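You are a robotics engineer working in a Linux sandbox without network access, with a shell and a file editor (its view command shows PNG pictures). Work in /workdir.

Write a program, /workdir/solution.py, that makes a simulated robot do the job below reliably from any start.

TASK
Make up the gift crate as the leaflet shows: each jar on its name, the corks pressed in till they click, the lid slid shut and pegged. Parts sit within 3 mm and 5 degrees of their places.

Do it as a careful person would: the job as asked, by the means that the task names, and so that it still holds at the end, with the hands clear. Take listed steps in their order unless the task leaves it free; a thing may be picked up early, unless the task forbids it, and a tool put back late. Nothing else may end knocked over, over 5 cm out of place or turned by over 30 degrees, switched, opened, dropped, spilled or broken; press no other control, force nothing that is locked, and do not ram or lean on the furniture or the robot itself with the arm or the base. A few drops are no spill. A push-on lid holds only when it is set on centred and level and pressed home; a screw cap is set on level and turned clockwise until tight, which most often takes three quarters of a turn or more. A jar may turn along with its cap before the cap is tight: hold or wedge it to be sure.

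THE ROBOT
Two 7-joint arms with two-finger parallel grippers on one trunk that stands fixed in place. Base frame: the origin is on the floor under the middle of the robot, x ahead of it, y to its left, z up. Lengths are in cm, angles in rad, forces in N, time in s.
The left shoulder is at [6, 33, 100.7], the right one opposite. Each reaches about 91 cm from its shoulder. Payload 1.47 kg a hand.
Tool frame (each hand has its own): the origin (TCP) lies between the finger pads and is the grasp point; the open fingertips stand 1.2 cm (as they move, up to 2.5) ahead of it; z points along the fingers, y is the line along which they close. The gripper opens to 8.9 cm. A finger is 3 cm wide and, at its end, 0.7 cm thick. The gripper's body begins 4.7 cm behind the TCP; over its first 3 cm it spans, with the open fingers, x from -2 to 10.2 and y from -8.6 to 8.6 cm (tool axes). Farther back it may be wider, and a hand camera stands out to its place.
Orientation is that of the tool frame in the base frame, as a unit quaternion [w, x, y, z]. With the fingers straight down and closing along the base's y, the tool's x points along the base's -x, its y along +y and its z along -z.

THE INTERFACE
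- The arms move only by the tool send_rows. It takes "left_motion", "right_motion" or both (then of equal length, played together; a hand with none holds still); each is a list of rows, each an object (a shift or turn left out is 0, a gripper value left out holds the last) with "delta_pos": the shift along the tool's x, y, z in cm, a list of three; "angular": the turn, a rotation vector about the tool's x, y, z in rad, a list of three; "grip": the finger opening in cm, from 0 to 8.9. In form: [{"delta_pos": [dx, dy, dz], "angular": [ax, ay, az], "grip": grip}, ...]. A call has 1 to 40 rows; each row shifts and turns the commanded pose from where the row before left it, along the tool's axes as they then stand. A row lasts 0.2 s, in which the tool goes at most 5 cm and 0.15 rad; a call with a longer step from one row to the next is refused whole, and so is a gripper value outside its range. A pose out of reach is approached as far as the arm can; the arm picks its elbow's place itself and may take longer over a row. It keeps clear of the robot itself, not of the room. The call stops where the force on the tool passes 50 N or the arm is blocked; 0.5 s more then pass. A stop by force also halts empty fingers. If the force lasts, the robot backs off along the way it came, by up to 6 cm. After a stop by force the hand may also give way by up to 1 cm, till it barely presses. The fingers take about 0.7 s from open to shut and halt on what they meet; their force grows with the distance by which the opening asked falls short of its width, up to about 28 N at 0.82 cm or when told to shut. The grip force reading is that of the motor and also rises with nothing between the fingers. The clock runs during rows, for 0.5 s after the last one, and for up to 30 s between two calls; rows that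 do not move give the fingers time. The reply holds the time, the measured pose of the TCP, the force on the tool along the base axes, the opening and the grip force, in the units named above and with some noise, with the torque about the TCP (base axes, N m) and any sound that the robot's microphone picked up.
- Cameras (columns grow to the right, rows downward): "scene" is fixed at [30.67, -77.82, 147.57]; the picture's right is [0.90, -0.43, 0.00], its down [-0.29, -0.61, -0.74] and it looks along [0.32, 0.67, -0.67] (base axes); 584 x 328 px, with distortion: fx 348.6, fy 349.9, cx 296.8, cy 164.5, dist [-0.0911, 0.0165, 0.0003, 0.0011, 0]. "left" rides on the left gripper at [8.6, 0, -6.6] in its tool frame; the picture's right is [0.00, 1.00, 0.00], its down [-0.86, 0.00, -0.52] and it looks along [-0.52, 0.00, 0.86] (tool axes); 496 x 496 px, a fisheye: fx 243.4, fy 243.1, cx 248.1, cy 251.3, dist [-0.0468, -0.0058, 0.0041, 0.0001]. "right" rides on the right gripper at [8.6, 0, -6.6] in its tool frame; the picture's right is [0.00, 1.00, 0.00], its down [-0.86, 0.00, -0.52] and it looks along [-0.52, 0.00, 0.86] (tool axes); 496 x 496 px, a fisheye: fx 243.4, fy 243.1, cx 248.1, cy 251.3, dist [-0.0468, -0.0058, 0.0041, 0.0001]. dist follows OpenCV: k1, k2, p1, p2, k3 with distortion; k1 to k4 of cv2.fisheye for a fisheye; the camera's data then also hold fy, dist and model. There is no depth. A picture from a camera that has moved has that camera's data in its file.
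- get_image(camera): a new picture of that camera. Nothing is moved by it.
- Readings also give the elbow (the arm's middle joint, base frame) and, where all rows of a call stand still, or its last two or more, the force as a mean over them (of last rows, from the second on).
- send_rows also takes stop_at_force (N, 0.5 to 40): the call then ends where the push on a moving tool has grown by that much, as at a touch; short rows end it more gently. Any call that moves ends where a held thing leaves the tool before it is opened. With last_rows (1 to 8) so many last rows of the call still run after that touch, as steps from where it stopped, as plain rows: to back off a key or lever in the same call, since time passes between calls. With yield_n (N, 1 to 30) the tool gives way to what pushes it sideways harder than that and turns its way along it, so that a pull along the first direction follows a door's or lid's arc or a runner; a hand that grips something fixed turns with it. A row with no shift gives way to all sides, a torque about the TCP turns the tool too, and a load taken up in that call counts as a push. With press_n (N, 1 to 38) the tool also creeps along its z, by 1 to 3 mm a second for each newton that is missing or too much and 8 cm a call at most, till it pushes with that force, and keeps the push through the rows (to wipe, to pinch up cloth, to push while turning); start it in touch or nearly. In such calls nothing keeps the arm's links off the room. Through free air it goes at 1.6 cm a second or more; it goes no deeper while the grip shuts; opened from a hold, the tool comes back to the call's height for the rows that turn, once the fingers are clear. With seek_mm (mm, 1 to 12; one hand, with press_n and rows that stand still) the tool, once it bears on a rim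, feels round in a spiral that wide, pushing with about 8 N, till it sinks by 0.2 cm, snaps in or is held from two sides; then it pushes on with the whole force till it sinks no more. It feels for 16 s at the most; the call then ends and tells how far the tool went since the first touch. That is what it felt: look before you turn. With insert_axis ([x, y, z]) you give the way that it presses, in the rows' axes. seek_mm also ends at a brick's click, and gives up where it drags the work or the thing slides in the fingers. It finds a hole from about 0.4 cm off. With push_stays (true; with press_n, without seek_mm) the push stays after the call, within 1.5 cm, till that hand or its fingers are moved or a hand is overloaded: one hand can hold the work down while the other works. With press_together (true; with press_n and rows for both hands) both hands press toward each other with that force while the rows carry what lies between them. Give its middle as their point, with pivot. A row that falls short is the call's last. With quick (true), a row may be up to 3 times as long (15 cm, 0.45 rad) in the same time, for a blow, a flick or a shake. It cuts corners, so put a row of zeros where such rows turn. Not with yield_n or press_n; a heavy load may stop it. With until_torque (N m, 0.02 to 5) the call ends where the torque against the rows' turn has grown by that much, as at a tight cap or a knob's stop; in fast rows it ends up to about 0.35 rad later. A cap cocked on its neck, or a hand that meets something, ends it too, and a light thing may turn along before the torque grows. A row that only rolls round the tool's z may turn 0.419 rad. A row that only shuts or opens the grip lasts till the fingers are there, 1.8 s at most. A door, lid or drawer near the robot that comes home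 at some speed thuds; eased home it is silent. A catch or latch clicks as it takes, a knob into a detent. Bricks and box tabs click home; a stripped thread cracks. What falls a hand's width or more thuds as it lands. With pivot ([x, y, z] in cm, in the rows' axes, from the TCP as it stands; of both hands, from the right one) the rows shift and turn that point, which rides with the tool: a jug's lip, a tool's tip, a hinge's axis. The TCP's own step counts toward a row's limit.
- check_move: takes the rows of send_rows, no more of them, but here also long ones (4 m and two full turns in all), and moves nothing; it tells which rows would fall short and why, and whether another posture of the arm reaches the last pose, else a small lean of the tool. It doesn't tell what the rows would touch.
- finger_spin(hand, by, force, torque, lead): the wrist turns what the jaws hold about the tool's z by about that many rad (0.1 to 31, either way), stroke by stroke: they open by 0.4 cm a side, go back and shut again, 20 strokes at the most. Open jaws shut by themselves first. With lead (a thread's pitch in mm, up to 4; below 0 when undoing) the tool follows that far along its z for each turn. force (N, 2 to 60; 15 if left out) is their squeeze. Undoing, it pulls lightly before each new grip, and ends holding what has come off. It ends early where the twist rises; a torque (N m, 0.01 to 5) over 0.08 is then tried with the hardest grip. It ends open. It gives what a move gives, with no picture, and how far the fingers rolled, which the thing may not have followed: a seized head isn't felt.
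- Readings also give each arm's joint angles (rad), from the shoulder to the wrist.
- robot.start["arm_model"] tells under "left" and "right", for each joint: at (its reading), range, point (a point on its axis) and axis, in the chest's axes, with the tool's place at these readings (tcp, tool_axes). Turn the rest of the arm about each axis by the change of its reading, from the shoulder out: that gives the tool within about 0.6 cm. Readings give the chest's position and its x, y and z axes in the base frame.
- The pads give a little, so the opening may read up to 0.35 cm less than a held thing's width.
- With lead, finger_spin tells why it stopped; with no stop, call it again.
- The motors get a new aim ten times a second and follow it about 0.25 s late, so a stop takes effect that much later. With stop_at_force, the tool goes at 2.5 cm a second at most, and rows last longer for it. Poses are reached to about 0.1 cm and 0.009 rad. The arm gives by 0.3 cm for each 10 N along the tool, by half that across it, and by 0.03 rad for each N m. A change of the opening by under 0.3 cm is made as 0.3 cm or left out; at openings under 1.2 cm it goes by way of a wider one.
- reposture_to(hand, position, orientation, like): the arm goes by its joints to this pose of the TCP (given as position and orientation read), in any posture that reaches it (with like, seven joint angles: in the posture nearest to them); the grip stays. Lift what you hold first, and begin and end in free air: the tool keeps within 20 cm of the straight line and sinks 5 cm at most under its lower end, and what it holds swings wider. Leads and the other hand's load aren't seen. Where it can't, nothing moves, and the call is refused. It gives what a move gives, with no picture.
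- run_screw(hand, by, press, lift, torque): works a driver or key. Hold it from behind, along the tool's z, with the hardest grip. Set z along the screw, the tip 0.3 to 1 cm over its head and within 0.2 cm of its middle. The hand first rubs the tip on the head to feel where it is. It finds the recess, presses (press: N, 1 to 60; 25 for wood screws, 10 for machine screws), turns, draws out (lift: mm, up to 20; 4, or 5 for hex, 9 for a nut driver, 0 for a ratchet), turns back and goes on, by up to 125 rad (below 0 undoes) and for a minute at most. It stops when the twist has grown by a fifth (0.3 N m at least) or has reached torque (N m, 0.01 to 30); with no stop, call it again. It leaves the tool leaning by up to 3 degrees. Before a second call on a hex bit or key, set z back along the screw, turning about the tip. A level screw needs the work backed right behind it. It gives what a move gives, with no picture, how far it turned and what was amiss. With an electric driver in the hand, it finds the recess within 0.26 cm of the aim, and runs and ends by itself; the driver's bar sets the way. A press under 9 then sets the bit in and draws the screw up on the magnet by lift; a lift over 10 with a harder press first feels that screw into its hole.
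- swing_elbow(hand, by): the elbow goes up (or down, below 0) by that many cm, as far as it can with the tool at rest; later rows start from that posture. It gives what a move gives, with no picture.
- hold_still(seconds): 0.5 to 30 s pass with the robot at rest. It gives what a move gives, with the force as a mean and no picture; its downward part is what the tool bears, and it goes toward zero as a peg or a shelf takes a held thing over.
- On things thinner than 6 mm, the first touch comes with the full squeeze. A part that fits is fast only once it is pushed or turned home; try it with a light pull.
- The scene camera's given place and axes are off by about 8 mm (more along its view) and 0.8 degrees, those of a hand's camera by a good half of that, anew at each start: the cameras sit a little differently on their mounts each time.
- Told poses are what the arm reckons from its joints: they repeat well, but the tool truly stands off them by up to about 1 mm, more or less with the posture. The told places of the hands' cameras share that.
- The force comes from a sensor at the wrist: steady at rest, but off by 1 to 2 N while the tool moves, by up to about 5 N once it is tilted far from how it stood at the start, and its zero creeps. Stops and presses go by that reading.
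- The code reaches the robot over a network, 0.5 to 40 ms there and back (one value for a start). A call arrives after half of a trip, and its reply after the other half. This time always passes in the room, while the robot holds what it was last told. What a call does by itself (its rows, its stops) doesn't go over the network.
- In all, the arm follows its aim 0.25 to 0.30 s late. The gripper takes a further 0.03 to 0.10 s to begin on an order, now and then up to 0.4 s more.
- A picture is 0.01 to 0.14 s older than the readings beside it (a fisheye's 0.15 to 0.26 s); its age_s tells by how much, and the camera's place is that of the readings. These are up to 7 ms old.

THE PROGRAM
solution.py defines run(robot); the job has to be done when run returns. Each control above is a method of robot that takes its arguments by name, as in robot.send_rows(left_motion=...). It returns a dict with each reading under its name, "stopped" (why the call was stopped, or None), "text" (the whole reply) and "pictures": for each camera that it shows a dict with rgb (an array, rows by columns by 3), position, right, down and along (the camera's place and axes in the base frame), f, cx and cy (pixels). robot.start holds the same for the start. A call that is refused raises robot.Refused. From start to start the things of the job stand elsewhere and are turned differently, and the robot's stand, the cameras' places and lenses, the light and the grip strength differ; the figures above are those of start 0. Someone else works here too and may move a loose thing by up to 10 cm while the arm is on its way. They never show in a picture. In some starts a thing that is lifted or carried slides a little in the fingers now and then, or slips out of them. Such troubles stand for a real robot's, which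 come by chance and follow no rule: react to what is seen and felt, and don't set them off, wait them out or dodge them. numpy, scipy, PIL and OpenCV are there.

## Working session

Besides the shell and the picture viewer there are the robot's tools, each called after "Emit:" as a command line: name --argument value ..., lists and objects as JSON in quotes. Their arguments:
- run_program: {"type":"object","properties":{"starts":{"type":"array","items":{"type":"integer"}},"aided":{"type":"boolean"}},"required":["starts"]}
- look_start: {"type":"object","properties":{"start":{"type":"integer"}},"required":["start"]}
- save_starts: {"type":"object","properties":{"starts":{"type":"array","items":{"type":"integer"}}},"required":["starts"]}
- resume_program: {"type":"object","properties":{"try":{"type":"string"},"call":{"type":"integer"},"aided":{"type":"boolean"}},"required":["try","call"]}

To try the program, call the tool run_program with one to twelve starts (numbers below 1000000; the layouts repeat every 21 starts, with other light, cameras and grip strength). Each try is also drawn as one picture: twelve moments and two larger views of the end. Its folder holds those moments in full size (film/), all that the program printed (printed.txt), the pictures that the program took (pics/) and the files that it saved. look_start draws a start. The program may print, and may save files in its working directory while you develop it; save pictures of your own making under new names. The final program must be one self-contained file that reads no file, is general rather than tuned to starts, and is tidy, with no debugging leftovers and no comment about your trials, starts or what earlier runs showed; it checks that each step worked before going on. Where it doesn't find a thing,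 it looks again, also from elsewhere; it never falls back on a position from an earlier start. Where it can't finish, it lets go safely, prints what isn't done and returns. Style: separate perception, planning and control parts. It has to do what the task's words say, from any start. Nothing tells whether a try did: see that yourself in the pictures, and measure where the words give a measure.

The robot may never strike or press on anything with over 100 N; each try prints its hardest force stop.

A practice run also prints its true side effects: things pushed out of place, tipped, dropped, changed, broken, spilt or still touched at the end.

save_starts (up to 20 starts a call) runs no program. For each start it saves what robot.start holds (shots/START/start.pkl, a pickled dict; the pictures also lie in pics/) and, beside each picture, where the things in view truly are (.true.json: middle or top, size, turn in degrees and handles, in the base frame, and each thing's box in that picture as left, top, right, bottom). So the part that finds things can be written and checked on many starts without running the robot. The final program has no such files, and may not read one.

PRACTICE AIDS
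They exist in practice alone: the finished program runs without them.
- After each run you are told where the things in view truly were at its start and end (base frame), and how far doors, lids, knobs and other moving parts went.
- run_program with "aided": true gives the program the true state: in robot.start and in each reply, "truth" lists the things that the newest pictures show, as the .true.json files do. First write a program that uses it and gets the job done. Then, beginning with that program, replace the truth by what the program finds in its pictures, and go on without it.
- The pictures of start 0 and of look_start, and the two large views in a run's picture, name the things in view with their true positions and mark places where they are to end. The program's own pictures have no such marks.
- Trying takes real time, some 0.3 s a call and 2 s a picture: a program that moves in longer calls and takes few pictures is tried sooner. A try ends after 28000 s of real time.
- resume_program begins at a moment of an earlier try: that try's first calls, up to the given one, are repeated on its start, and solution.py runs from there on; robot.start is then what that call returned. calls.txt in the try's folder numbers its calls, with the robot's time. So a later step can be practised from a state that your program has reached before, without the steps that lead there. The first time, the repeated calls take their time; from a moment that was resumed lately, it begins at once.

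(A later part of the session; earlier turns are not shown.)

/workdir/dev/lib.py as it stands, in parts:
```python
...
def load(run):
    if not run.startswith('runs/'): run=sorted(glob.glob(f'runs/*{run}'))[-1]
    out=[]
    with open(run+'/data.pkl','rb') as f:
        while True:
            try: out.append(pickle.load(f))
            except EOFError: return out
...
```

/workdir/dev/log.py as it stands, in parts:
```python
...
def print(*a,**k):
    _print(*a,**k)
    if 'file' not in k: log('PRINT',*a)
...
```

```bash
cd /workdir; cat src/40_planning.py src/50_control.py
```

```text
# ======================================================================================
# Planning
# ======================================================================================

LEANS = np.radians(np.arange(0, 46, 5))
YAWS = np.radians(np.arange(-120, 120.1, 7.5))
PAD_SHIFTS = (-0.8, -0.4, 0.0, 0.4, 0.8)
GRASP_SLACK, RELEASE_SLACK = 1.4, 0.4    # how much wider than the thing the fingers stand
HEADROOM = 0.12                          # kept between the gripper and what lies under it
CARRY_GAP = 1.2                          # kept around the gripper and its load on their way
EASY_REACH = 70.5                        # from a shoulder, with the fingers straight down
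PARKED = {side: Frame((58.0, y, 96.0), tool_axes(0.0, 0.1)) for side, y in zip(SIDES, (42.0, -42.0))}


class Relief:
    """How high things stand over each spot of the table, each widened by a margin."""

    CELL, CORNER, SIZE = 0.05, np.array([40.0, -75.0]), np.array([1400, 2800])

    def __init__(self, solids, table, margin):
        self.heights = np.full(self.SIZE, table, np.float32)
        tops = [solid.corners()[:, 2].max() for solid in solids]
        for k in np.argsort(tops):
            cells = (solids[k].grown(margin).corners()[:, :2] - self.CORNER) / self.CELL
            outline = cv2.convexHull(np.round(cells[:, ::-1] * 16).astype(np.int32))
            cv2.fillConvexPoly(self.heights, outline, float(max(tops[k], table)), shift=4)

    def room(self, points):
        """How far each set of points could go down before it meets something; below 0 it is in it."""
        cells = np.clip(((points[..., :2] - self.CORNER) / self.CELL + 0.5).astype(int), 0, self.SIZE - 1)
        return (points[..., 2] - self.heights[cells[..., 0], cells[..., 1]]).min(-1)


def turned(points, axes):
    """One copy of the points for each of a stack of orientations."""
    return points @ np.swapaxes(axes, -1, -2)


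def tool_at(tips, axes, opening):
    """The tool's pose that puts the middle of its fingertips at a point."""
    return Frame(tips - axes[:, 2] * tip_ahead(opening), axes)


def within_reach(side, p, axes, rise=0.0):
    """Whether the arm gets to these poses, and also as far above them."""
    aimed = np.arctan2(axes[..., 1, 0], axes[..., 0, 0]) - bearing(side, np.reshape(p, (-1, 3))[0])
    furthest = np.maximum(stretch(side, p, axes), stretch(side, p + UP * rise, axes))
    return (furthest <= MAX_STRETCH) & (np.abs(wrap(aimed)) < np.radians(135))


def viewpoint(scene, side, point, height, yaw=None, back=0.0):
    """A pose with the camera over a point, or as near to that as the arm and the room allow."""
    ahead = bearing(side, point)
    yaw = ahead / 2 if yaw is None else yaw
    relief = Relief(scene.solids(), scene.table, CARRY_GAP)
    for retreat in np.arange(back, back + 30.0, 2.0):
        lens = point + UP * height - retreat * turn_z(ahead if retreat > back else yaw)[:, 0]
        for lean in np.radians(np.arange(10, 46, 5)) + min(0.4, np.arctan2(retreat, height)):
            axes = tool_axes(yaw, min(lean, 0.8))
            pose = Frame(lens - axes @ LENS, axes)
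            pose = pose.raised(max(0.0, CARRY_GAP - relief.room(pose(hand_points(0.0, WIDE_OPEN)))))
            if within_reach(side, pose.p, axes) and pose.p[2] < lens[2] + 2.0:
                return pose
    return PARKED[side]


def calibration_poses(side, point):
    """Poses that aim the camera at a point with the tool turned in several ways."""
    sign, poses = 1 if side == "right" else -1, []
    for distance, *angles in ((28, 10, 28, 0), (23, 10, 42, 0), (23, 90, 15, -15), (23, -65, 20, 20), (21, 0, 12, 0)):
        axes = tool_axes(*np.radians(angles) * (sign, 1, sign))
        pose = Frame(point - axes @ (LENS + distance * LENS_AXIS), axes)
        while stretch(side, pose.p, axes) > MAX_STRETCH:
            pose = pose.shifted(-turn_z(bearing(side, point))[:, 0])
        poses.append(pose)
    return poses


def hand_points(*openings):
    """The gripper's edge points in its tool frame, for each of the openings."""
    return np.vstack([gripper_points(opening) + UP * tip_ahead(opening) for opening in openings])


def pose_between(a, b, share, side):
    """Poses blend by position, yaw, lean and roll, so that what is held upright stays upright."""
    c = pose_numbers(a, side) * (1 - share) + pose_numbers(b, side) * share
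    return Frame(c[:3], tool_axes(*c[3:]))


def pose_numbers(pose, side):
    angles, ahead = tool_angles(pose.R), bearing(side, pose.p)
    angles[0] = ahead + wrap(angles[0] - ahead)
    return np.r_[pose.p, angles]


def route(scene, side, start, goal, points):
    """Poses that take the tool, with these points on it, up, across and down to the goal."""
    relief = Relief(scene.solids(), scene.table, CARRY_GAP)
    poses = [pose_between(start, goal, share, side) for share in np.linspace(0, 1, 40)]
    rooms = np.array([relief.room(pose(points)) for pose in poses])
    if rooms.min() > CARRY_GAP - 0.1:
        return [goal]
    height = max(pose.p[2] + CARRY_GAP - room for pose, room in zip(poses, rooms))
    return [pose.raised(height - pose.p[2]) for pose in (start, goal) if pose.p[2] < height] + [goal]


class Option:
    """One way of doing something: a hand, what it costs, and the particulars by name."""

    def __init__(self, cost, side, **particulars):
        self.cost, self.side = cost, side
        self.__dict__.update(particulars)


class Berth:
    """Where an upright round thing is taken from or set down, and the room there for the fingers."""

    def __init__(self, scene, thing, foot, opening, margins, offsets=((0.0, 0.0),), max_drop=0.0):
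        self.top = foot.p + UP * thing.shape.heights[1]
        self.yaws = YAWS + wrap(foot.yaw, np.pi / 2)
        self.offsets = np.c_[offsets, np.zeros(len(offsets))] @ foot.R.T
        self.width, self.max_drop = thing.shape.width, max_drop
        self.rise = scene.table + RIM + CARRY_GAP - foot.p[2]
        self.points = gripper_points(opening) + UP * (tip_ahead(opening) - tip_ahead(self.width))
        self.reliefs = [Relief(scene.solids(without=thing), scene.table, margin) for margin in margins]

    def best(self, side, lean, shift, depths):
        """For each depth of grip the lowest cost, with its yaw, offset and drop."""
        axes = tool_axes(self.yaws, lean)
        tips = self.top - shift * axes[:, :, 0]
        able = within_reach(side, tips - axes[:, :, 2] * tip_ahead(self.width), axes, self.rise)
        if not able.any():
            return [None] * len(depths)
        yaws = self.yaws[able]
        points = (turned(self.points, axes[able]) + tips[able, None]) + self.offsets[:, None, None]
        room = np.array([relief.room(points) for relief in self.reliefs]) - HEADROOM
        aside = np.linalg.norm(self.offsets, axis=1)
        base = (np.arange(len(self.reliefs))[:, None, None] * 0.7 + (0.6 * (aside > 0.15) + 1.5 * aside)[:, None]
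                + 0.25 * np.abs(yaws - bearing(side, self.top) / 2))
        found = []
        for depth in depths:
            drop = np.maximum(depth - room, 0.0)
            costs = np.where(drop <= self.max_drop, base + 3.0 * drop, np.inf)
            m, o, y = np.unravel_index(costs.argmin(), costs.shape)
            found.append(Option(costs[m, o, y], side, yaw=yaws[y], offset=self.offsets[o], drop=drop[m, o, y])
                         if np.isfinite(costs[m, o, y]) else None)
        return found


def source_berth(scene, thing, frame):
    slack = RELEASE_SLACK + 0.3 if thing.packed else GRASP_SLACK
    berth = Berth(scene, thing, frame, thing.shape.width + slack, (0.12,) if thing.packed else (0.6, 0.25))
    berth.opening = thing.shape.width + slack
    return berth


def plan_transfer(source, target, depths, sides=SIDES):
    """The cheapest way to take a round thing at one berth and set it down upright at another."""
    best = None
    for side, lean, shift in product(sides, LEANS, PAD_SHIFTS):
        if best and best.cost < 0.8 * lean + 0.8 * shift ** 2 - 0.5:
            continue
        takes = source.best(side, lean, shift, depths)
        puts = target.best(side, lean, shift, depths) if any(takes) else ()
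        for depth, take, put in zip(depths, takes, puts):
            middle = shift + depth * np.sin(lean) / 2
            if take and put and abs(middle) < 0.9:
                cost = take.cost + put.cost + 0.8 * lean + 1.2 * middle ** 2 + 1.5 * (depths[0] / depth - 1)
                if best is None or cost < best.cost:
                    best = Option(cost, side, lean=lean, shift=shift, depth=depth, opening=source.opening,
                                  take=take, put=put)
    return best


def round_grasp(shape, foot, plan, yaw):
    """The tool's pose for a planned grip on a round thing standing at foot."""
    axes = tool_axes(yaw, plan.lean)
    return tool_at(foot + UP * (shape.heights[1] - plan.depth) - plan.shift * axes[:, 0], axes, shape.width)


def plan_rigid(scene, thing, grips, journeys, width, opening):
    """The cheapest hand, grip and journey for a thing that is taken in one of a few set ways.

    Grips are (cost, tool pose in the thing's frame), journeys (cost, frames that the thing goes through).
    """
    reliefs = [Relief(scene.solids(without=thing), scene.table, margin) for margin in (0.5, 0.2)]
    points = hand_points(width, opening)
    options = sorted((Option(a + b, side, grip=grip, journey=journey, opening=opening)
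                      for (a, grip), (b, journey), side in product(grips, journeys, SIDES)), key=lambda o: o.cost)
    for relief in reliefs:
        for option in options:
            poses = [frame @ option.grip for frame in (thing.frame, thing.frame.raised(RIM + 1), *option.journey)]
            if all(within_reach(option.side, pose.p, pose.R) and relief.room(pose(points)) > 0 for pose in poses):
                return option
    return None


def edge_grips(top, yaws, width, depth, leans=LEANS[:8]):
    """Grips from above on an edge, with the lowest corner of the fingertips at this depth."""
    return [(lean, tool_at(top - UP * (depth - 1.5 * np.sin(lean)), tool_axes(yaw, lean), width))
            for yaw, lean in product(yaws, leans)]


def plan_divider(scene, divider, seat):
    """The divider is as long as the crate is wide inside, so it goes in askew and is then turned square."""
    long = divider.shape is LONG_DIVIDER
    grips = [(cost + 0.05 * abs(along), grip) for along in ((0.0, 3.2, -3.2, 6.4, -6.4) if long else (3.0, -3.0))
             for cost, grip in edge_grips(np.array([along, 0, DIVIDER_HEIGHT]), (0.0, np.pi), 0.3, 1.8)]
    journeys = []
    for flip, skew in product((0.0, np.pi), np.radians((17, -17) if long else (28, -28))):
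        down = scene.crate.frame @ seat @ Frame.upright(0, 0, 0, flip)
        square = down.raised(GUIDE_TOP + 0.45 - FLOOR)
        askew = square @ Frame.upright(0, 0, 0, skew)
        turning = abs(wrap(down.yaw + skew - divider.frame.yaw))
        journeys.append((0.3 * turning, [askew.raised(RIM + 0.7 - GUIDE_TOP), askew, square, down]))
    return plan_rigid(scene, divider, grips, journeys, 0.3, 2.0)


LID_SHUT = Frame((HOLES[0][0] - BAR_X, 0.0, SILL))
LID_TRAVEL = 27.2     # from where its leading edge is level with the crate's low end


def plan_lid(scene, lid):
    grips = [(cost + 0.1 * abs(along), grip) for along in (0.0, 2.0, -2.0)
             for cost, grip in edge_grips(np.array([BAR_X, along, BAR_TOP]), (np.pi / 2, -np.pi / 2), 1.6, 1.35)]
    journey = [scene.crate.frame @ LID_SHUT.shifted((out, 0, up)) for out, up in ((LID_TRAVEL + 2, 2), (8, 0), (0, 0))]
    return plan_rigid(scene, lid, grips, [(0.0, journey)], 1.6, 3.4)


def plan_drag(scene):
    """Draws the crate by its front wall to where both arms work in it with ease; None if that gains little."""
    crate = scene.crate
    relief = Relief([solid for thing in scene.things if thing is not crate and not thing.packed
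                     for solid in thing.solids()] + scene.fixtures, scene.table, 0.8)
    corners = np.c_[CRATE.plan, np.full(4, 0.1)]
    outline = np.vstack([line(corners[k - 1], corners[k], 0.4) for k in range(4)])

    def strain(frame):
        ends = frame([(-1.5 * PITCH, 0, 0), (1.5 * PITCH, 0, 0)])
        return max(EASY_REACH, *(np.linalg.norm((end - SHOULDER[side])[:2]) for end, side in zip(ends, SIDES)))

    def blocked(frame):
        return np.sum(relief.room(frame(outline)[:, None]) < 0)

    options = []
    for dx, dy, turning in product(np.arange(0, -12.1, -1.0), np.arange(-6, 6.1, 1.5), (0.0, -0.08, 0.08, -0.16, 0.16)):
        way = [Frame(crate.frame.p + k * np.array([dx, dy, 0]), turn_z(crate.frame.yaw + k * turning))
               for k in np.linspace(0, 1, 9)]
        gain = strain(crate.frame) - strain(way[-1])
        if gain > 1.0:
            options.append((0.25 * np.hypot(dx, dy) + 4 * abs(turning) - gain, way))
    grips = edge_grips(np.array([0.0, -6.8, RIM]), (0.0, np.pi), 0.8, 1.9, LEANS)
    for _, way in sorted(options, key=lambda option: option[0]):
        counts = [blocked(frame) for frame in way]
        if counts[-1] == 0 and max(counts) <= counts[0]:
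            return plan_rigid(scene, crate, grips, [(0.0, way[-1:])], 0.8, 2.2)
    return None


def plan_nudge(scene, jar, goal):
    """A push with the side of the shut fingertips that slides a packed jar to its place."""
    way = (goal - jar.frame.p) * (1, 1, 0)
    length, way = np.linalg.norm(way), unit(way)
    across = np.cross(UP, way)
    top = jar.frame.p[2] + jar.shape.heights[1]
    lowest = max(top - 1.0, scene.crate.frame.p[2] + FLOOR + DIVIDER_HEIGHT + HEADROOM)
    riders = [thing for thing in scene.of(CORK) if np.linalg.norm((thing.frame.p - jar.frame.p)[:2]) < 1.5]
    others = [solid for thing in scene.things if thing not in (jar, *riders) for solid in thing.solids()]
    relief = Relief(others + scene.fixtures, scene.table, 0.15)
    rounds = [(jar.shape.width / 2, top)] + [(CORK_RADIUS, cork.frame.p[2] + CORK_HEIGHT) for cork in riders]

    def meeting(points):
        """How far the points go along the way till they meet the jar."""
        along, aside = (points - jar.frame.p) @ way, (points - jar.frame.p) @ across
        return min(np.where((points[:, 2] < height) & (np.abs(aside) < radius),
                            -along - np.sqrt(np.maximum(radius ** 2 - aside ** 2, 0)), np.inf).min()
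                   for radius, height in rounds)

    options = [Option(lean + 0.8 * abs(skew) + 0.3 * (quarter % 2 == 0), side, axes=tool_axes(yaw, lean))
               for side, lean, quarter, skew in product(SIDES, LEANS[:8], range(4), np.radians((0, 15, -15, 30, -30)))
               for yaw in [heading(way) + quarter * np.pi / 2 + skew]]
    for option in sorted(options, key=lambda o: o.cost):
        points = turned(gripper_points(0.0), option.axes)
        points[:, 2] += (height := lowest - points[:, 2].min())
        low = points[points[:, 2] < top - 0.2]
        nose = low[low @ way > (low @ way).max() - 0.05].mean(0) * (1, 1, 0)
        shift = jar.frame.p * (1, 1, 0) - nose - 3.0 * way
        advance = [meeting(points + shift + UP * dz) for dz in (0.0, -0.12, 0.12)]
        if not np.isfinite(advance).all() or np.ptp(advance) > 0.15:
            continue
        poses = [tool_at(shift + UP * height + way * (advance[0] + more), option.axes, 0.0) for more in (-0.35, length)]
        if all(within_reach(option.side, pose.p, pose.R, 5.0) and relief.room(pose(hand_points(0.0))) > 0.05
               for pose in poses):
            option.start, option.end = poses
            return option
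    return None


def plan_press(scene, top, without=None):
    """Puts the lowest part of the shut fingertips on a point, as upright as the reach allows."""
    relief = Relief(scene.solids(without), scene.table, 0.3)
    options = [Option(lean + 0.1 * abs(yaw) + 0.02 * abs(bearing(side, top)), side, axes=tool_axes(yaw, lean), lean=lean)
               for side, lean, yaw in product(SIDES, LEANS[:8], YAWS[::2])]
    for option in sorted(options, key=lambda o: o.cost):
        option.pose = tool_at(top + option.axes[:, 0] * (1.3 if option.lean else 0.0), option.axes, 0.0)
        if (within_reach(option.side, option.pose.p, option.axes, 4.0)
                and relief.room(option.pose(hand_points(0.0))) > -0.15):
            return option
    return None


def free_spots(scene, thing, near):
    """Places on the table with room all round for a thing and the fingers, the nearest first."""
    relief = Relief(scene.solids(without=thing), scene.table, 0.0)
    disc = np.vstack([ring(radius, 0.1, 40) for radius in np.arange(0.5, 4.6, 0.25)])
    spots = [np.array([x, y, scene.table]) for x, y in product(np.arange(54.0, 80.0, 1.5), np.arange(-36.0, 40.0, 1.5))]
    return sorted((spot for spot in spots if relief.room(disc + spot) > 0), key=lambda spot: np.linalg.norm(spot - near))
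# ======================================================================================
# Control
# ======================================================================================

class Mishap(Exception):
    """A try at a step went wrong; the step may be tried again."""


class Hand:
    """Moves one arm and keeps its latest readings."""

    def __init__(self, robot, side, scene):
        self.robot, self.side, self.scene = robot, side, scene
        self.reply = robot.start
        self.mount_error = np.zeros(6)
        self.height_error = 0.0
        self.hold = None     # the frame of what it carries, in the tool frame

    def reading(self, name):
        return self.reply[f"{self.side}_{name}"]

    @property
    def pose(self):
        w, x, y, z = self.reading("orientation")
        return Frame(self.reading("position"), Rotation.from_quat([x, y, z, w]).as_matrix()).raised(-self.height_error)

    @property
    def opening(self):
        return max(0.0, float(self.reading("grip_width")))

    @property
    def force(self):
        return np.array(self.reading("wrist_force"), float)

    def send(self, rows, **options):
        """Plays the rows; tells whether they ran to their end."""
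        for first in range(0, len(rows), 40):
            self.reply = self.robot.send_rows(**{f"{self.side}_motion": rows[first:first + 40]}, **options)
            if self.reply["stopped"]:
                break
        if self.hold:
            self.scene.held.set(self.pose @ self.hold)
        return not self.reply["stopped"]

    def rows_through(self, poses, pace, turn_pace=0.135):
        """Rows from the present pose through the given ones, easing in and out of each leg."""
        rows, here = [], self.pose
        for goal in poses:
            start, span = here, pose_numbers(goal, self.side) - pose_numbers(here, self.side)
            length = max(np.linalg.norm(span[:3]) / pace, np.linalg.norm(span[3:]) / turn_pace)
            count = int(np.ceil(length)) + (2 if length > 1 else 0) or 1
            weights = np.minimum(1.0, np.minimum(np.arange(count) + 1, count - np.arange(count)) / 2.5)
            for share in np.cumsum(weights) / weights.sum():
                there = pose_between(start, goal, share, self.side)
                step = here.inverse() @ there
                rows.append({"delta_pos": step.p.tolist(), "angular": turn_vector(step.R).tolist()})
                here = there
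        return rows

    def move(self, *poses, pace=4.0, grip=None):
        rows = self.rows_through(poses, pace) + [{}, {}]
        if grip is not None:
            rows[0]["grip"] = float(grip)
        if not self.send(rows):
            raise Mishap(f"the {self.side} arm was stopped: {self.reply['stopped']}")

    def travel(self, goal, grip=None):
        """Goes to a pose over everything that stands in the way."""
        points = hand_points(self.opening, self.opening if grip is None else grip)
        if self.hold:
            points = np.vstack([points, self.hold(self.scene.held.shape.underside)])
        *lift, goal = route(self.scene, self.side, self.pose, goal, points)
        if grip is not None and lift and self.opening < grip:
            self.move(lift.pop(0))
        self.move(*lift, goal, pace=2.5 if self.hold else 4.0, grip=grip)
        if np.linalg.norm(self.pose.p - goal.p) > 0.6:
            self.reposture(goal)

    def settle(self, goal):
        """Goes a short way and takes out what is left of the servo's error."""
        for _ in range(3):
            self.move(goal, pace=1.0)
            if np.linalg.norm(self.pose.p - goal.p) < 0.06:
                break

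    def creep(self, goal, force=5.0, pace=0.3, turn_pace=0.04):
        """Goes slowly till it is there or touches something; tells whether it got there."""
        if self.send(self.rows_through([goal], pace, turn_pace) + [{}], stop_at_force=force):
            return True
        if self.hold and self.opening < self.scene.held.shape.grip_width - 0.5:
            raise Mishap(f"the {self.scene.held.name} slipped out")
        return False

    def press(self, force, seconds=2.0, **options):
        """Pushes straight down with a force; starts in touch or nearly."""
        down = (-self.pose.R[2]).tolist()
        self.send([{} for _ in range(int(seconds / 0.2))], press_n=force, insert_axis=down, **options)

    def grip(self, opening):
        self.send([{"grip": float(opening)}, {}])

    def reposture(self, pose):
        """Goes to a pose with the elbow up and the shoulder well inside its range."""
        sign = 1 if self.side == "right" else -1
        ahead = bearing(self.side, pose.p)
        like = [sign * ahead, 0.4, 0.0, 1.8, 0.0, 0.9, sign * wrap(ahead - tool_angles(pose.R)[0])]
        x, y, z, w = Rotation.from_matrix(pose.R).as_quat()
        self.reply = self.robot.reposture_to(hand=self.side, position=pose.p.tolist(),
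                                             orientation=[w, x, y, z], like=like)

    def look(self, pose=None, grip=None):
        if pose:
            self.travel(pose, grip)
        picture = self.robot.get_image(camera=self.side)["pictures"][self.side]
        return View(picture, self.pose.p, self.opening, self.mount_error)

    def look_at(self, point, height=22.0, yaw=None, back=0.0):
        return self.look(viewpoint(self.scene, self.side, point, height, yaw, back), None if self.hold else WIDE_OPEN)
```

```bash
cd /workdir; cat src/60_job.py
```

```text
# ======================================================================================
# The job
# ======================================================================================

LOOKOUTS = [("right", 70, -5), ("right", 57, -6), ("right", 58, -32), ("right", 76, -36), ("right", 58, -46),
            ("left", 58, 18), ("left", 74, 20), ("left", 62, 34), ("left", 80, 34), ("left", 84, 8)]
SET_DOWN_OFFSETS = list(product(np.arange(-0.5, 0.6, 0.25), repeat=2))
JAR_DEPTHS, CORK_DEPTHS, PEG_DEPTHS = (1.4, 1.1, 0.9, 0.7), (1.0, 0.8, 0.6), (1.3, 1.0)


class Job:
    def __init__(self, robot):
        self.scene = Scene()
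        self.hands = {side: Hand(robot, side, self.scene) for side in SIDES}
        self.views = {}

    # ---- finding things ----

    def use(self, side):
        """The hand on one side, with the other one out of its way."""
        for other in self.hands.values():
            if other.side != side and np.linalg.norm(other.pose.p - PARKED[other.side].p) > 2:
                other.travel(PARKED[other.side])
        return self.hands[side]

    def nearer(self, point):
        return self.use("left" if point[1] > 4 else "right")

    def find(self, shape, near, count=1, yaw=0.0, without=None):
        """Frames of things of a shape, looked for from one lookout after another, the nearest first."""
        yaws = (0.0,) if shape.round else yaw + np.radians(np.arange(-45, 46, 2.5))
        lookouts = sorted(LOOKOUTS, key=lambda lookout: np.hypot(*(np.array(lookout[1:]) - near[:2])))
        for turned_by, (side, x, y) in product((None, 0.7), lookouts):
            key, point = (turned_by, side, x, y), np.array([x, y, self.scene.table])
            if key not in self.views:
                self.views[key] = self.use(side).look_at(point, 27.0 if shape.radius > 13 else 24.0, turned_by)
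            for frame in self.scene.spot(self.views[key], shape, point, 17.0, yaws, count, without):
                yield frame
                count -= 1
            if not count:
                return
        raise Mishap(f"a {shape.colour} part is nowhere to be seen")

    def locate(self, thing, hand=None):
        """Looks at a thing from above, and searches for it if it is no longer there."""
        hand = self.use(hand.side) if hand else self.nearer(thing.frame.p)
        view = hand.look_at(thing.frame.p, 22.0)
        if not self.scene.track(view, thing):
            self.views = {}
            thing.set(next(self.find(thing.shape, thing.frame.p, 1, thing.frame.yaw, thing)))
        return view

    def calibrate(self, hand):
        """Finds how the camera sits on the hand, and how high the hand truly is over the table."""
        scene, crate = self.scene, self.scene.crate
        yaws, views, frames = np.radians(np.arange(-140, -39, 3)), [], []
        for k in range(6):
            view = hand.look(calibration_poses(hand.side, crate.frame.p + UP)[k - 1]) if k else hand.look_at(crate.frame.p, 28.0)
            for _, frame in search(view, CRATE, scene.table, crate.frame.p, 12.0 if k else 20.0, yaws):
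                fit = fit_floating(view, frame)
                if fit.share > 0.75 and fit.count > 150:
                    views, frames = views + [view], frames + [fit.frame]
                    crate.set(Frame.upright(*fit.frame.p[:2], scene.table, fit.frame.yaw))
        if len(views) < 5:
            raise Mishap("the crate is in too few views")
        hand.mount_error, frame, share = calibrate(views, frames)
        if share < 0.7:
            raise Mishap("the crate moved between the views")
        axes = next(axes for axes in (tool_axes(frame.yaw + np.pi / 2, lean) for lean in LEANS)
                    if within_reach(hand.side, tool_at(frame((0, -6.8, RIM)), axes, 0.0).p, axes, 3.0))
        corner = axes[:, 0] * 1.5 if axes[2, 0] > 0.01 else 0.0
        touch = tool_at(frame((0.0, -6.8, RIM)) + corner, axes, 0.0)
        hand.travel(touch.raised(2.0), grip=0.0)
        missed = not hand.creep(touch.raised(0.5)) or hand.creep(touch.raised(-0.6), 3.0, 0.08)
        table = frame.p[2] + hand.pose.p[2] - touch.p[2]
        hand.move(touch.raised(3.0))
        if missed:
            raise Mishap("the crate's rim is not where it was seen")
        hand.mount_error, frame, share = calibrate(views, [frame] * len(views), table)
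        hand.height_error += table - self.scene.table
        crate.set(Frame.upright(*frame.p[:2], self.scene.table, frame.yaw))

    def survey(self):
        scene = self.scene
        for hand in self.hands.values():
            hand.reposture(PARKED[hand.side])
        scene.crate = scene.add("crate", CRATE, Frame.upright(70.0, 0.0, scene.table, -np.pi / 2))
        for side in SIDES[::-1]:
            self.persist(self.calibrate, self.use(side))
        self.views = {}
        for height, yaw in ((30.0, 0.0), (34.0, -0.4), (26.0, 0.4)):
            foot = find_leaflet(self.use("left").look_at(scene.crate.frame.p, height, yaw, 1.0), scene.table)
            if foot:
                scene.fixtures += [solid.placed(foot) for solid in leaflet_solids()]
                break
        for name in CELLS:
            for frame in self.find(JARS[name], (76 if name in BACK_ROW else 70, 24)):
                scene.add(f"{name} jar", JARS[name], frame)
        for name, shape, near, count, yaw in (("cork", CORK, (58, 22), 4, 0.0), ("lid", LID, (76, -36), 1, -np.pi / 2),
                                              ("long divider", LONG_DIVIDER, (57, -6), 1, -np.pi / 2),
                                              ("short divider", SHORT_DIVIDER, (58, -32), 3, 0.0),
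                                              ("peg", PEG, (58, -46), 2, 0.0)):
            for frame in self.find(shape, near, count, yaw):
                scene.add(name, shape, frame)
        for divider in scene.of(LONG_DIVIDER, SHORT_DIVIDER):
            scene.fixtures += [solid.placed(divider.frame)
                               for solid in stand_solids(9.6 if divider.shape is LONG_DIVIDER else 4.2)]
        a, b = (peg.frame.p for peg in scene.of(PEG))
        scene.fixtures.append(PEG_BLOCK.placed(Frame((a + b) / 2, turn_z(heading(b - a)))))

    # ---- taking and leaving ----

    def take(self, hand, thing, grip, opening, depth):
        """Takes a thing with the tool at `grip` in its frame, after a last look from just above it."""
        if not self.scene.track(hand.look((thing.frame @ grip).raised(depth + 2.5), opening), thing):
            raise Mishap(f"the {thing.name} is no longer where it was")
        pose = thing.frame @ grip
        hand.settle(pose.raised(depth + 1.0))
        if not hand.creep(pose, 6.0):
            raise Mishap(f"the fingers met something on their way to the {thing.name}")
        hand.grip(0.0)
        if abs(hand.opening - thing.shape.grip_width) > 0.3:
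            hand.grip(opening)
            raise Mishap(f"the fingers did not close on the {thing.name}")
        hand.hold = hand.pose.inverse() @ thing.frame
        hand.hold.p[1] = grip.inverse().p[1]
        self.scene.held = thing

    def leave(self, hand, slack=RELEASE_SLACK, carrier=None, rise=3.0):
        thing, hand.hold, self.scene.held = self.scene.held, None, None
        thing.set(thing.frame, carrier)
        hand.grip(hand.opening + slack)
        hand.move(hand.pose.raised(rise), pace=1.0)

    def aim(self, hand, place):
        """The tool's pose that has what it holds at a place in the crate."""
        return self.scene.crate.frame @ place @ hand.hold.inverse()

    def hover(self, hand, place):
        """Brings what the hand holds over a place in the crate, following the crate if it has moved."""
        for _ in range(3):
            view = hand.look(self.aim(hand, place))
            self.check_hold(hand, view)
            if self.scene.track(view, self.scene.crate):
                return
            self.locate(self.scene.crate, hand)
        raise Mishap("the crate can't be made out")

    def check_hold(self, hand, view):
        pass

    # ---- the steps ----

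    def bring_crate_near(self):
        crate = self.scene.crate
        plan = plan_drag(self.scene)
        if plan:
            hand = self.use(plan.side)
            self.take(hand, crate, plan.grip, plan.opening, 1.9)
            goal = plan.journey[-1] @ hand.hold.inverse()
            hand.creep(goal, 15.0, 0.5, 0.02)
            self.leave(hand, 1.2)
            self.locate(crate, hand)

    def fit_divider(self, divider, seat):
        scene = self.scene
        self.locate(divider)
        plan = plan_divider(scene, divider, seat)
        if not plan:
            raise Mishap(f"no way to fit the {divider.name}")
        above, askew, square, down = (scene.crate.frame.inverse() @ frame for frame in plan.journey)
        hand = self.use(plan.side)
        self.take(hand, divider, plan.grip, plan.opening, 1.8)
        hand.move(hand.pose.raised(2.5), pace=0.8)
        self.hover(hand, above)
        hand.settle(self.aim(hand, above))
        if not (hand.creep(self.aim(hand, askew), 5.0, 0.4) and hand.creep(self.aim(hand, square), 10.0)):
            raise Mishap(f"the {divider.name} caught on its way in")
        scene.track(hand.look(), scene.crate)
        hand.settle(self.aim(hand, square))
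        hand.creep(self.aim(hand, down.raised(0.4)), 8.0, 0.25)
        hand.creep(self.aim(hand, down.raised(-0.25)), 6.0, 0.1)
        if hand.pose.p[2] > self.aim(hand, down).p[2] + 0.3:
            raise Mishap(f"the {divider.name} did not go down its guides")
        self.leave(hand, 1.3, scene.crate)
        divider.local = down

    def plan_move(self, thing, foot, depths, offsets, max_drop):
        """Plans for a round thing's way to a foot, straight or by way of a spot where hands change over."""
        scene = self.scene
        source = source_berth(scene, thing, thing.frame)
        target = Berth(scene, thing, foot, thing.shape.width + RELEASE_SLACK, (0.25, 0.12), offsets, max_drop)
        direct = plan_transfer(source, target, depths)
        if direct and direct.cost < 3.0:
            return direct, None
        for spot in free_spots(scene, thing, np.array([57.0, 0.0, scene.table]))[:12:3]:
            relay = source_berth(scene, thing, Frame(spot))
            first, second = plan_transfer(source, relay, depths), plan_transfer(relay, target, depths)
            if direct and second and second.cost > direct.cost - 1.2:
                break
            if first and second:
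                return first, spot
        if not direct:
            raise Mishap(f"no way to bring the {thing.name} to its place")
        return direct, None

    def take_round(self, thing, plan):
        """Takes an upright round thing; gives the turn about its axis that it is to be set down with."""
        hand = self.use(plan.side)
        thing.set(Frame(thing.frame.p), thing.carrier)
        self.take(hand, thing, round_grasp(thing.shape, np.zeros(3), plan, plan.take.yaw), plan.opening, plan.depth)
        hand.move(hand.pose.raised(1.5), pace=0.8)
        return hand, turn_z(plan.put.yaw - plan.take.yaw)

    def fetch(self, thing, foot, depths, offsets=((0.0, 0.0),), max_drop=0.0):
        """Takes a round thing and holds it over a foot in the crate; gives the hand and where to let go."""
        scene = self.scene
        for _ in range(3):
            if not thing.packed:
                self.locate(thing)
            plan, spot = self.plan_move(thing, scene.crate.frame @ Frame(foot), depths, offsets, max_drop)
            hand, spin = self.take_round(thing, plan)
            if spot is None:
                axes = scene.crate.frame.R.T
                place = Frame(foot + axes @ plan.put.offset + UP * plan.put.drop, axes @ spin)
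                self.hover(hand, place.raised(max(RIM + 0.8 - foot[2], 1.5)))
                return hand, place
            pose = Frame(spot, spin) @ hand.hold.inverse()
            self.check_hold(hand, hand.look(pose.raised(2.0)))
            hand.creep(pose.raised(0.4))
            hand.creep(pose.raised(-0.4), 3.0, 0.1)
            self.leave(hand, GRASP_SLACK)
            thing.set(Frame(spot))
        raise Mishap(f"the {thing.name} could not be brought over")

    def pack_jar(self, jar, foot):
        hand, place = self.fetch(jar, foot, JAR_DEPTHS, SET_DOWN_OFFSETS, 0.45)
        hand.settle(self.aim(hand, place.raised(RIM + 0.4 - FLOOR)))
        if not hand.creep(self.aim(hand, place.raised(1.2)), 5.0, 0.5):
            raise Mishap(f"the {jar.name} caught on its way in")
        hand.settle(self.aim(hand, place.raised(1.0)))
        hand.creep(self.aim(hand, place.raised(-0.1 if place.p[2] < FLOOR + 0.1 else 0.0)), 3.0, 0.12)
        self.leave(hand, carrier=self.scene.crate, rise=4.0)
        jar.local = Frame((*place.p[:2], FLOOR))
        self.centre_jar(jar, foot, hand)

    def measure_jar(self, jar, hand):
        scene = self.scene
        view = hand.look_at(jar.frame.p, 20.0)
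        if not (scene.track(view, scene.crate) and scene.track(view, jar, 1.1)):
            raise Mishap(f"the {jar.name} is not seen in its cell")

    def centre_jar(self, jar, foot, hand):
        for _ in range(4):
            self.measure_jar(jar, hand)
            if np.linalg.norm((jar.local.p - foot)[:2]) < 0.16:
                return
            plan = plan_nudge(self.scene, jar, self.scene.crate.frame(foot))
            if not plan:
                print("no nudge", jar.name, jar.local.p - foot)
                return
            if plan.side != hand.side:
                hand = self.use(plan.side)
                continue
            hand.travel(plan.start.raised(3.5), grip=0.0)
            if hand.creep(plan.start, 4.0):
                hand.creep(plan.end, 8.0, 0.08)
                hand.move(plan.start, pace=0.3)
            hand.move(hand.pose.raised(3.5), pace=1.5)

    def cork_jar(self, cork, jar):
        scene = self.scene
        mouth = jar.local.p + UP * OPEN_HEIGHT
        hand, place = self.fetch(cork, mouth - UP * 0.2, CORK_DEPTHS, list(product((-0.15, 0.0, 0.15), repeat=2)))
        hand.settle(self.aim(hand, place.raised(0.8)))
        hand.creep(self.aim(hand, place.raised(-0.9)), 6.0, 0.1)
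        self.leave(hand, carrier=scene.crate)
        top = cork.frame.p + UP * CORK_HEIGHT
        plan = plan_press(scene, top, cork)
        hand = self.use(plan.side)
        hand.travel(plan.pose.raised(2.0), grip=0.0)
        hand.creep(plan.pose.raised(-0.9), 4.0, 0.15)
        hand.press(30.0, 3.0)
        hand.move(hand.pose.raised(3.0), pace=1.0)
        cork.local = Frame(mouth - UP * CORK_PLUG)

    def shut_lid(self, lid):
        scene = self.scene
        self.locate(lid)
        plan = plan_lid(scene, lid)
        hand = self.use(plan.side)
        self.take(hand, lid, plan.grip, plan.opening, 1.4)
        hand.move(hand.pose.raised(2.0), pace=0.6)
        before = LID_SHUT.shifted((LID_TRAVEL + 2.0, 0.0, 0.5))
        hand.travel(self.aim(hand, before))
        watcher = self.hands["left"]
        for _ in range(3):
            view = watcher.look_at(scene.crate.frame((12.0, 0.0, SILL)), 16.0, -np.pi / 4)
            scene.track(view, scene.crate)
            fit = Fit([view], LID, lid.frame, [(0, 1.0), (1, 1.0), (2, 0.5), (4, 0.05), (5, 0.03)], scene.solids(),
                      (16, 8, 4, 2), lid.frame @ Frame((BAR_X, 0, 0)))
            hand.hold = hand.pose.inverse() @ fit.frame
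            hand.settle(self.aim(hand, before))
        hand.creep(self.aim(hand, LID_SHUT.shifted((LID_TRAVEL - 1.3, 0.0, 0.3))), 5.0, 0.2)
        hand.creep(self.aim(hand, LID_SHUT.shifted((LID_TRAVEL - 1.3, 0.0, -0.05))), 5.0, 0.1)
        watcher.look()
        hand.creep(self.aim(hand, LID_SHUT.shifted((LID_TRAVEL - 5.0, 0.0, 0.0))), 6.0, 0.2)
        watcher.look()
        self.use(hand.side)
        hand.creep(self.aim(hand, LID_SHUT.shifted((1.0, 0.0, 0.0))), 10.0, 0.5)
        hand.creep(self.aim(hand, LID_SHUT.shifted((-0.3, 0.0, 0.0))), 8.0, 0.1)
        self.leave(hand, 1.2, scene.crate)
        lid.local = LID_SHUT
        self.locate(scene.crate, hand)

    def set_peg(self, peg, hole):
        mouth = hole + UP * BAR_TOP
        hand, place = self.fetch(peg, mouth - UP * PEG_SHANK, PEG_DEPTHS)
        hand.settle(self.aim(hand, place.raised(PEG_SHANK + 0.4)))
        hand.creep(self.aim(hand, place.raised(-0.2)), 5.0, 0.15)
        hand.press(12.0, 1.0)
        self.leave(hand, 0.8, self.scene.crate)

    def persist(self, step, *arguments, tries=3):
        for _ in range(tries - 1):
            try:
                return step(*arguments)
            except Mishap as mishap:
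                print(f"Trying again: {mishap}.")
                if self.scene.held:
                    raise
        return step(*arguments)

    def run(self):
        scene = self.scene
        self.survey()
        self.persist(self.bring_crate_near)
        self.persist(self.fit_divider, scene.of(LONG_DIVIDER)[0], Frame((0, 0, FLOOR)))
        for divider, x in zip(scene.of(SHORT_DIVIDER), (-PITCH, 0.0, PITCH)):
            self.persist(self.fit_divider, divider, Frame.upright(x, 0, FLOOR, np.pi / 2))
        for name, foot in CELLS.items():
            self.persist(self.pack_jar, scene.of(JARS[name])[0], foot)
        for cork, name in zip(scene.of(CORK), FRONT_ROW):
            self.persist(self.cork_jar, cork, scene.of(JARS[name])[0])
        self.persist(self.shut_lid, scene.of(LID)[0])
        for peg, hole in zip(scene.of(PEG), HOLES):
            self.persist(self.set_peg, peg, hole)
        for side in SIDES:
            self.use(side)


def run(robot):
    Job(robot).run()
```

```bash
cd /workdir; cat dev/b.sh dev/log.py dev/lib.py dev/e2.py dev/pv.py
```

```text
#!/bin/bash
cd /workdir; cat src/*.py $(for a in "$@"; do echo dev/$a.py; done) > solution.py; python3 -m py_compile solution.py
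# dev wrappers: log every call, keep every picture
import pickle,time,inspect,traceback
np.set_printoptions(precision=2,suppress=True,linewidth=170)
LOG=open('log.txt','w'); PICS=open('data.pkl','wb'); NP=[0]; TRUTH=[None]; NCALL=[0]
def log(*a): print(*a,file=LOG,flush=True)
_print=print
def print(*a,**k):
    _print(*a,**k)
    if 'file' not in k: log('PRINT',*a)
def where():
    return '>'.join([f'{f.function}:{f.lineno}' if f.function not in('send','persist','run','wrapped') else '' for f in inspect.stack(0)[2:7] if f.function not in('send','persist','run','wrapped','<module>')][::-1])
def things(o):
    t=o.get('truth'); return None if t is None else (t if isinstance(t,list) else t['things'])
class Spy:
    def __init__(s,r): s.r=r; s.start=r.start; s.Refused=r.Refused; s.job=None
    def get_image(s,camera):
        o=s.r.get_image(camera=camera); NCALL[0]+=1; h=s.job.hands[camera]; sc=s.job.scene
        pic=dict(o['pictures'][camera]); pic['rgb']=cv2.imencode('.png',np.ascontiguousarray(pic['rgb']))[1]
        pickle.dump(dict(n=NP[0],side=camera,pic=pic,p=h.pose.p,opening=h.opening,err=h.mount_error,truth=things(o),where=where(),
            hold=None if not h.hold else (sc.held.name,h.hold.p,h.hold.R),things=[(t.name,t.frame.p,t.frame.R,t.packed) for t in sc.things]),PICS); PICS.flush()
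        x=''
        if things(o):
            TRUTH[0]=things(o)
            if h.hold:
                c=sc.held.frame([0,0,np.mean([0,sc.held.shape.heights[1]])])
                T=[t for t in things(o) if sc.held.name in t['name']]
                if T: t=min(T,key=lambda t:np.linalg.norm(t['centre']-c)); x=f"held {sc.held.name} off {(t['centre']-c)@turn_z(h.pose.yaw)} tilt {t.get('tilt')}"
        log(f'#{NCALL[0]} PIC {NP[0]} {camera[0]} {where()}',x); NP[0]+=1
        return o
    def __getattr__(s,n):
        def f(**k):
            o=getattr(s.r,n)(**k); NCALL[0]+=1
            side=k.get('hand') or ('left' if 'left_motion' in k else 'right')
            w,x,y,z=o[side+'_orientation']; a=np.degrees(tool_angles(Rotation.from_quat([x,y,z,w]).as_matrix()))
            extra=' '.join(l for l in o['text'].split('\n') if any(q in l.lower() for q in('sound','click','thud','heard','seek','felt','sank','short of')))
            log(f"#{NCALL[0]} {o['time_s']:.0f}s {side[0]} {where()} p{np.array(o[side+'_position'])} a{np.round(a)} F{np.array(o[side+'_wrist_force'])} w{o[side+'_grip_width']} g{o[side+'_grasp_force']}",o['stopped'] or '',extra)
            return o
        return f
def wrap_fn(name,show):
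    fn=globals()[name]
    def wrapped(*a,**k):
        t=time.process_time(); r=fn(*a,**k); log('  ',name,show(r,*a),'%.1fs'%(time.process_time()-t)); return r
    globals()[name]=wrapped
def dg(x): return int(round(np.degrees(x)))
wrap_fn('plan_transfer',lambda o,*a:o and '%s c%.1f ln%d s%+.1f d%.1f y%d>%d off%s dr%.2f'%(o.side,o.cost,dg(o.lean),o.shift,o.depth,dg(o.take.yaw),dg(o.put.yaw),o.put.offset[:2],o.put.drop))
wrap_fn('plan_rigid',lambda o,*a:o and f'{o.side} c{o.cost:.1f} {o.grip.p} {np.degrees(tool_angles(o.grip.R))} to {o.journey[-1].p}')
wrap_fn('plan_nudge',lambda o,*a:o and f'{o.side} c{o.cost:.1f} {np.degrees(tool_angles(o.axes))} {o.end.p-o.start.p}')
wrap_fn('calibrate',lambda r,*a:f'{r[0][:3]} {np.degrees(r[0][3:])} {r[1].p} sh{r[2]:.2f} {a[2:]}')
_Fit=Fit
class Fit(_Fit):
    def __init__(s,views,shape,frame,*a,**k):
        _Fit.__init__(s,views,shape,frame,*a,**k); x=''
        if TRUTH[0] and shape is not CORK:
            c=s.frame([0.4 if shape is CRATE else 0,0,shape.heights[1]/2]); t=min(TRUTH[0],key=lambda t:np.linalg.norm(t['centre']-c)); x=f"{t['name']} err {(c-t['centre'])[:2]}"
        log(f'   fit {shape.colour}{shape.radius:.0f} {s.frame.p} y{np.degrees(s.frame.yaw):.1f} moved {s.frame.p-frame.p} n{s.count} sh{s.share:.2f} dbt{s.doubt.max():.2f}',x)
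def run(robot):
    spy=Spy(robot); job=spy.job=Job(spy)
    try: job.run()
    except Exception as e:
        log(traceback.format_exc()); print('FAILED',repr(e),traceback.extract_tb(e.__traceback__)[-1].name,'call',NCALL[0])
    print('cpu %.0f pics %d'%(time.process_time(),NP[0]))
import glob,pickle,time,sys
for _f in sorted(glob.glob('/workdir/src/*.py')): exec(compile(open(_f).read(),_f,'exec'))
np.set_printoptions(precision=3,suppress=True,linewidth=170)
def mkview(d,err=np.zeros(6)): return View(d['pic'],d['read'][d['side']+'_position'],d['read'][d['side']+'_grip_width'],err)
def truth(d,name):
    T=d['truth'] if isinstance(d['truth'],list) else d['truth']['things']
    return [t for t in T if t['name']==name]
def draw(view,items,scale=2,blockers=(),mask=False,crop=None):
    im=cv2.resize(np.clip(view.rgb*1.3,0,255).astype(np.uint8),None,fx=scale,fy=scale,interpolation=cv2.INTER_CUBIC)
    pts=[]
    for shape,frame in items:
        m=Matches(view,shape,frame,2,blockers); ok=m.agreeing(frame); uv=(view.project(frame(m.points))+0.5)*scale-0.5; pts.append(uv)
        for p,o in zip(uv,ok): cv2.circle(im,tuple(np.round(p*8).astype(int)),8,(0,255,0) if o else (255,0,255),-1,cv2.LINE_AA,3)
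    if mask:
        for s in gripper_solids(view.opening):
            c=s.placed(view.tool).corners()
            for i in range(8):
                for j in (1,2,4):
                    if not i&j: cv2.polylines(im,[np.round((view.project(line(c[i],c[i|j],0.5))+.5)*scale).astype(np.int32)],False,(0,255,255),1)
    if crop is not None:
        c=np.round((view.project(crop[0])+.5)*scale).astype(int); r=crop[1]
        im=np.pad(im,((r,r),(r,r),(0,0)))[max(c[1],0):max(c[1],0)+2*r,max(c[0],0):max(c[0],0)+2*r]
    return im
def sheet(f,ims,cols):
    H=max(i.shape[0] for i in ims);W=max(i.shape[1] for i in ims)
    ims=[np.pad(i,((0,H-i.shape[0]),(0,W-i.shape[1]),(0,0))) for i in ims]
    while len(ims)%cols: ims.append(ims[0]*0)
    cv2.imwrite(f,np.ascontiguousarray(np.vstack([np.hstack(ims[j:j+cols]) for j in range(0,len(ims),cols)])[...,::-1]))
def load(run):
    if not run.startswith('runs/'): run=sorted(glob.glob(f'runs/*{run}'))[-1]
    out=[]
    with open(run+'/data.pkl','rb') as f:
        while True:
            try: out.append(pickle.load(f))
            except EOFError: return out
def V(d):
    pic=dict(d['pic']); pic['rgb']=cv2.imdecode(pic['rgb'],1); return View(pic,d['p'],d['opening'],d['err'])
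def shape_of(n): return {'crate':CRATE,'cork':CORK,'lid':LID,'long divider':LONG_DIVIDER,'short divider':SHORT_DIVIDER,'peg':PEG}.get(n) or JARS[n.split()[0]]
def S(d):
    sc=Scene()
    for n,p,R,packed in d['things']:
        t=sc.add(n,shape_of(n),Frame(p,R))
        if n=='crate': sc.crate=t
        if packed: t.set(Frame(p,R),sc.crate)
    if d['hold']: sc.held=min([t for t in sc.things if t.name==d['hold'][0]],key=lambda t:np.linalg.norm(t.frame.p-d['p']))
    return sc
def raw(v,scale=1): return cv2.resize(np.clip(v.rgb*1.2,0,255).astype(np.uint8),None,fx=scale,fy=scale,interpolation=cv2.INTER_CUBIC)
def run(robot):
    spy=Spy(robot); job=spy.job=Job(spy); job.survey(); sc=job.scene
    h=job.use('left'); rng=np.random.default_rng(1); out=[]
    for t in sc.of(*JARS.values())+sc.of(CORK)[:2]:
        top=t.frame.p+UP*t.shape.heights[1]
        h.look_at(top,14.0); h.look_at(top,13.0,None,9.0)
    h.travel(Frame([66,10,90],tool_axes(0,0.15)))
    for k in range(60):
        d=rng.normal(size=3)*[0,0.05,0.15,0.5,2][k%5]; p0=h.pose
        rows=[{'delta_pos':(d@p0.R).tolist()}]+[{}]*(2 if k<30 else 6)
        h.send(rows); out.append((d,h.pose.p-p0.p))
    pickle.dump(out,open('servo.pkl','wb'))
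    h=job.use('right')
    for t in sc.of(PEG):
        top=t.frame.p+UP*t.shape.heights[1]
        h.look_at(top,13.0); h.look_at(top,11.0,None,7.0)
# pv.py run scale cols n1 n2 ... : show logged pictures
exec(open('/workdir/dev/lib.py').read())
D=load(sys.argv[1]); ims=[]
for n in sys.argv[4:]:
    im=raw(V(D[int(n)]),float(sys.argv[2])); cv2.putText(im,n,(5,20),0,0.7,(255,255,0),2); ims.append(im)
sheet('v/a.png',ims,int(sys.argv[3]))
```

```bash
cd /workdir; python3 -c "
import pickle,numpy as np
np.set_printoptions(precision=2,suppress=True,linewidth=170)
o=pickle.load(open('runs/013_start9/servo.pkl','rb'))
for k,(d,a) in enumerate(o): print(k,d,a-d)
"; ls runs/013_start9; tail -5 runs/013_start9/log.txt | cut -c1-200
```

```text
0 [0. 0. 0.] [0.   0.   0.01]
1 [-0.07  0.05  0.02] [-0.04  0.08 -0.02]
2 [-0.08  0.09  0.05] [ 0.13 -0.08  0.06]
3 [0.15 0.01 0.27] [-0.07  0.09 -0.02]
4 [-1.47 -0.33 -0.96] [ 0.01 -0.06 -0.03]
5 [ 0.  0. -0.] [0. 0. 0.]
6 [-0.04 -0.01  0.  ] [-0.04  0.03 -0.  ]
7 [-0.04  0.19  0.15] [0.07 0.03 0.05]
8 [-1.36 -0.94 -0.09] [-0.07 -0.06  0.03]
9 [-0.84  0.43  0.43] [-0.02 -0.03 -0.06]
10 [ 0. -0. -0.] [0. 0. 0.]
11 [0.1  0.03 0.03] [ 0.01  0.05 -0.02]
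12 [-0.08 -0.25  0.03] [0.07 0.04 0.06]
13 [ 0.05 -0.61 -0.34] [-0.05 -0.04  0.06]
14 [-0.14 -1.89 -0.2 ] [ 0.    0.02 -0.03]
15 [ 0.  0. -0.] [ 0.    0.01 -0.01]
16 [0.03 0.04 0.02] [-0.03 -0.04 -0.02]
17 [-0.12  0.11 -0.08] [ 0.03  0.   -0.01]
18 [ 0.44 -0.54  0.46] [-0.01 -0.02 -0.02]
19 [-0.04 -2.5  -0.63] [0.03 0.01 0.02]
20 [ 0.  0. -0.] [ 0.   -0.01  0.  ]
21 [-0.06  0.01 -0.02] [0.06 0.   0.02]
22 [ 0.04  0.11 -0.25] [-0.04 -0.01  0.07]
23 [ 0.13  0.61 -0.15] [-0.05  0.05 -0.07]
24 [-1.62  1.5   0.51] [ 0.01 -0.05 -0.02]
25 [ 0. -0. -0.] [ 0.   -0.01  0.  ]
26 [-0.01 -0.02  0.04] [0.01 0.03 0.07]
27 [ 0.03 -0.24 -0.18] [ 0.01 -0.03 -0.07]
28 [ 0.44  0.34 -0.32] [-0.02  0.04  0.  ]
29 [-0.    0.89  0.94] [0.04 0.01 0.03]
30 [ 0.  0. -0.] [-0.01 -0.02  0.  ]
31 [-0.01  0.05 -0.11] [-0.06 -0.02 -0.01]
32 [-0.02  0.   -0.21] [-0.01 -0.01  0.02]
33 [ 0.17 -0.33  0.43] [ 0.06  0.07 -0.01]
34 [-0.25  1.34  2.44] [-0.04  0.02 -0.07]
35 [ 0. -0. -0.] [0. 0. 0.]
36 [ 0.09 -0.01 -0.03] [ 0.01 -0.    0.03]
37 [ 0.02 -0.03  0.13] [ 0.06 -0.08 -0.02]
38 [ 0.02  0.01 -0.36] [-0.06 -0.01 -0.01]
39 [ 0.94 -2.07  1.33] [ 0.    0.04 -0.02]
40 [ 0. -0. -0.] [0. 0. 0.]
41 [ 0.03  0.13 -0.05] [-0.02 -0.05  0.08]
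42 [-0.19  0.09 -0.13] [0.02 0.05 0.02]
43 [-0.25 -0.17  0.27] [-0.02  0.   -0.09]
44 [-0.81  0.56 -0.35] [ 0.02 -0.02  0.01]
45 [-0. -0. -0.] [0.   0.   0.01]
46 [ 0.   -0.06 -0.05] [-0.    0.06  0.05]
47 [ 0.22 -0.01 -0.01] [-0.01 -0.01 -0.  ]
48 [ 0.26 -0.21 -0.11] [-0.02 -0.04  0.02]
49 [ 0.85  0.56 -2.32] [ 0.05  0.02 -0.05]
50 [ 0. -0. -0.] [0. 0. 0.]
51 [-0.05 -0.02  0.08] [0.03 0.02 0.02]
52 [-0.18  0.02 -0.32] [-0.    0.03  0.  ]
53 [-0.    0.45 -0.12] [-0.05 -0.05 -0.08]
54 [-1.26  0.46  1.4 ] [ 0.01 -0.04 -0.03]
55 [0. 0. 0.] [0. 0. 0.]
56 [-0.03 -0.01 -0.  ] [0.03 0.01 0.  ]
57 [ 0.02 -0.    0.03] [-0.03  0.    0.08]
58 [-0.84  0.41 -0.29] [-0.02 -0.01 -0.07]
59 [-2.35  1.28  2.63] [-0.06  0.08  0.01]
calls.txt
data.pkl
film
film.png
log.txt
pics
printed.txt
servo.pkl
solution.py
#161 PIC 42 r _run_code:88>look_at:1236>look:1232 
#162 252s r look_at:1236>look:1231>travel:1193>move:1182 p[ 46.12 -43.03  83.99] a[-6. 10.  0.] F[-0.1  0.  -0.2] w8.88 g0.0  
#163 PIC 43 r _run_code:88>look_at:1236>look:1232 
#164 255s r look_at:1236>look:1231>travel:1193>move:1182 p[ 42.74 -42.7   79.77] a[-6. 33. -0.] F[-0.1  0.   0. ] w8.88 g0.0  
#165 PIC 44 r _run_code:88>look_at:1236>look:1232 
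```

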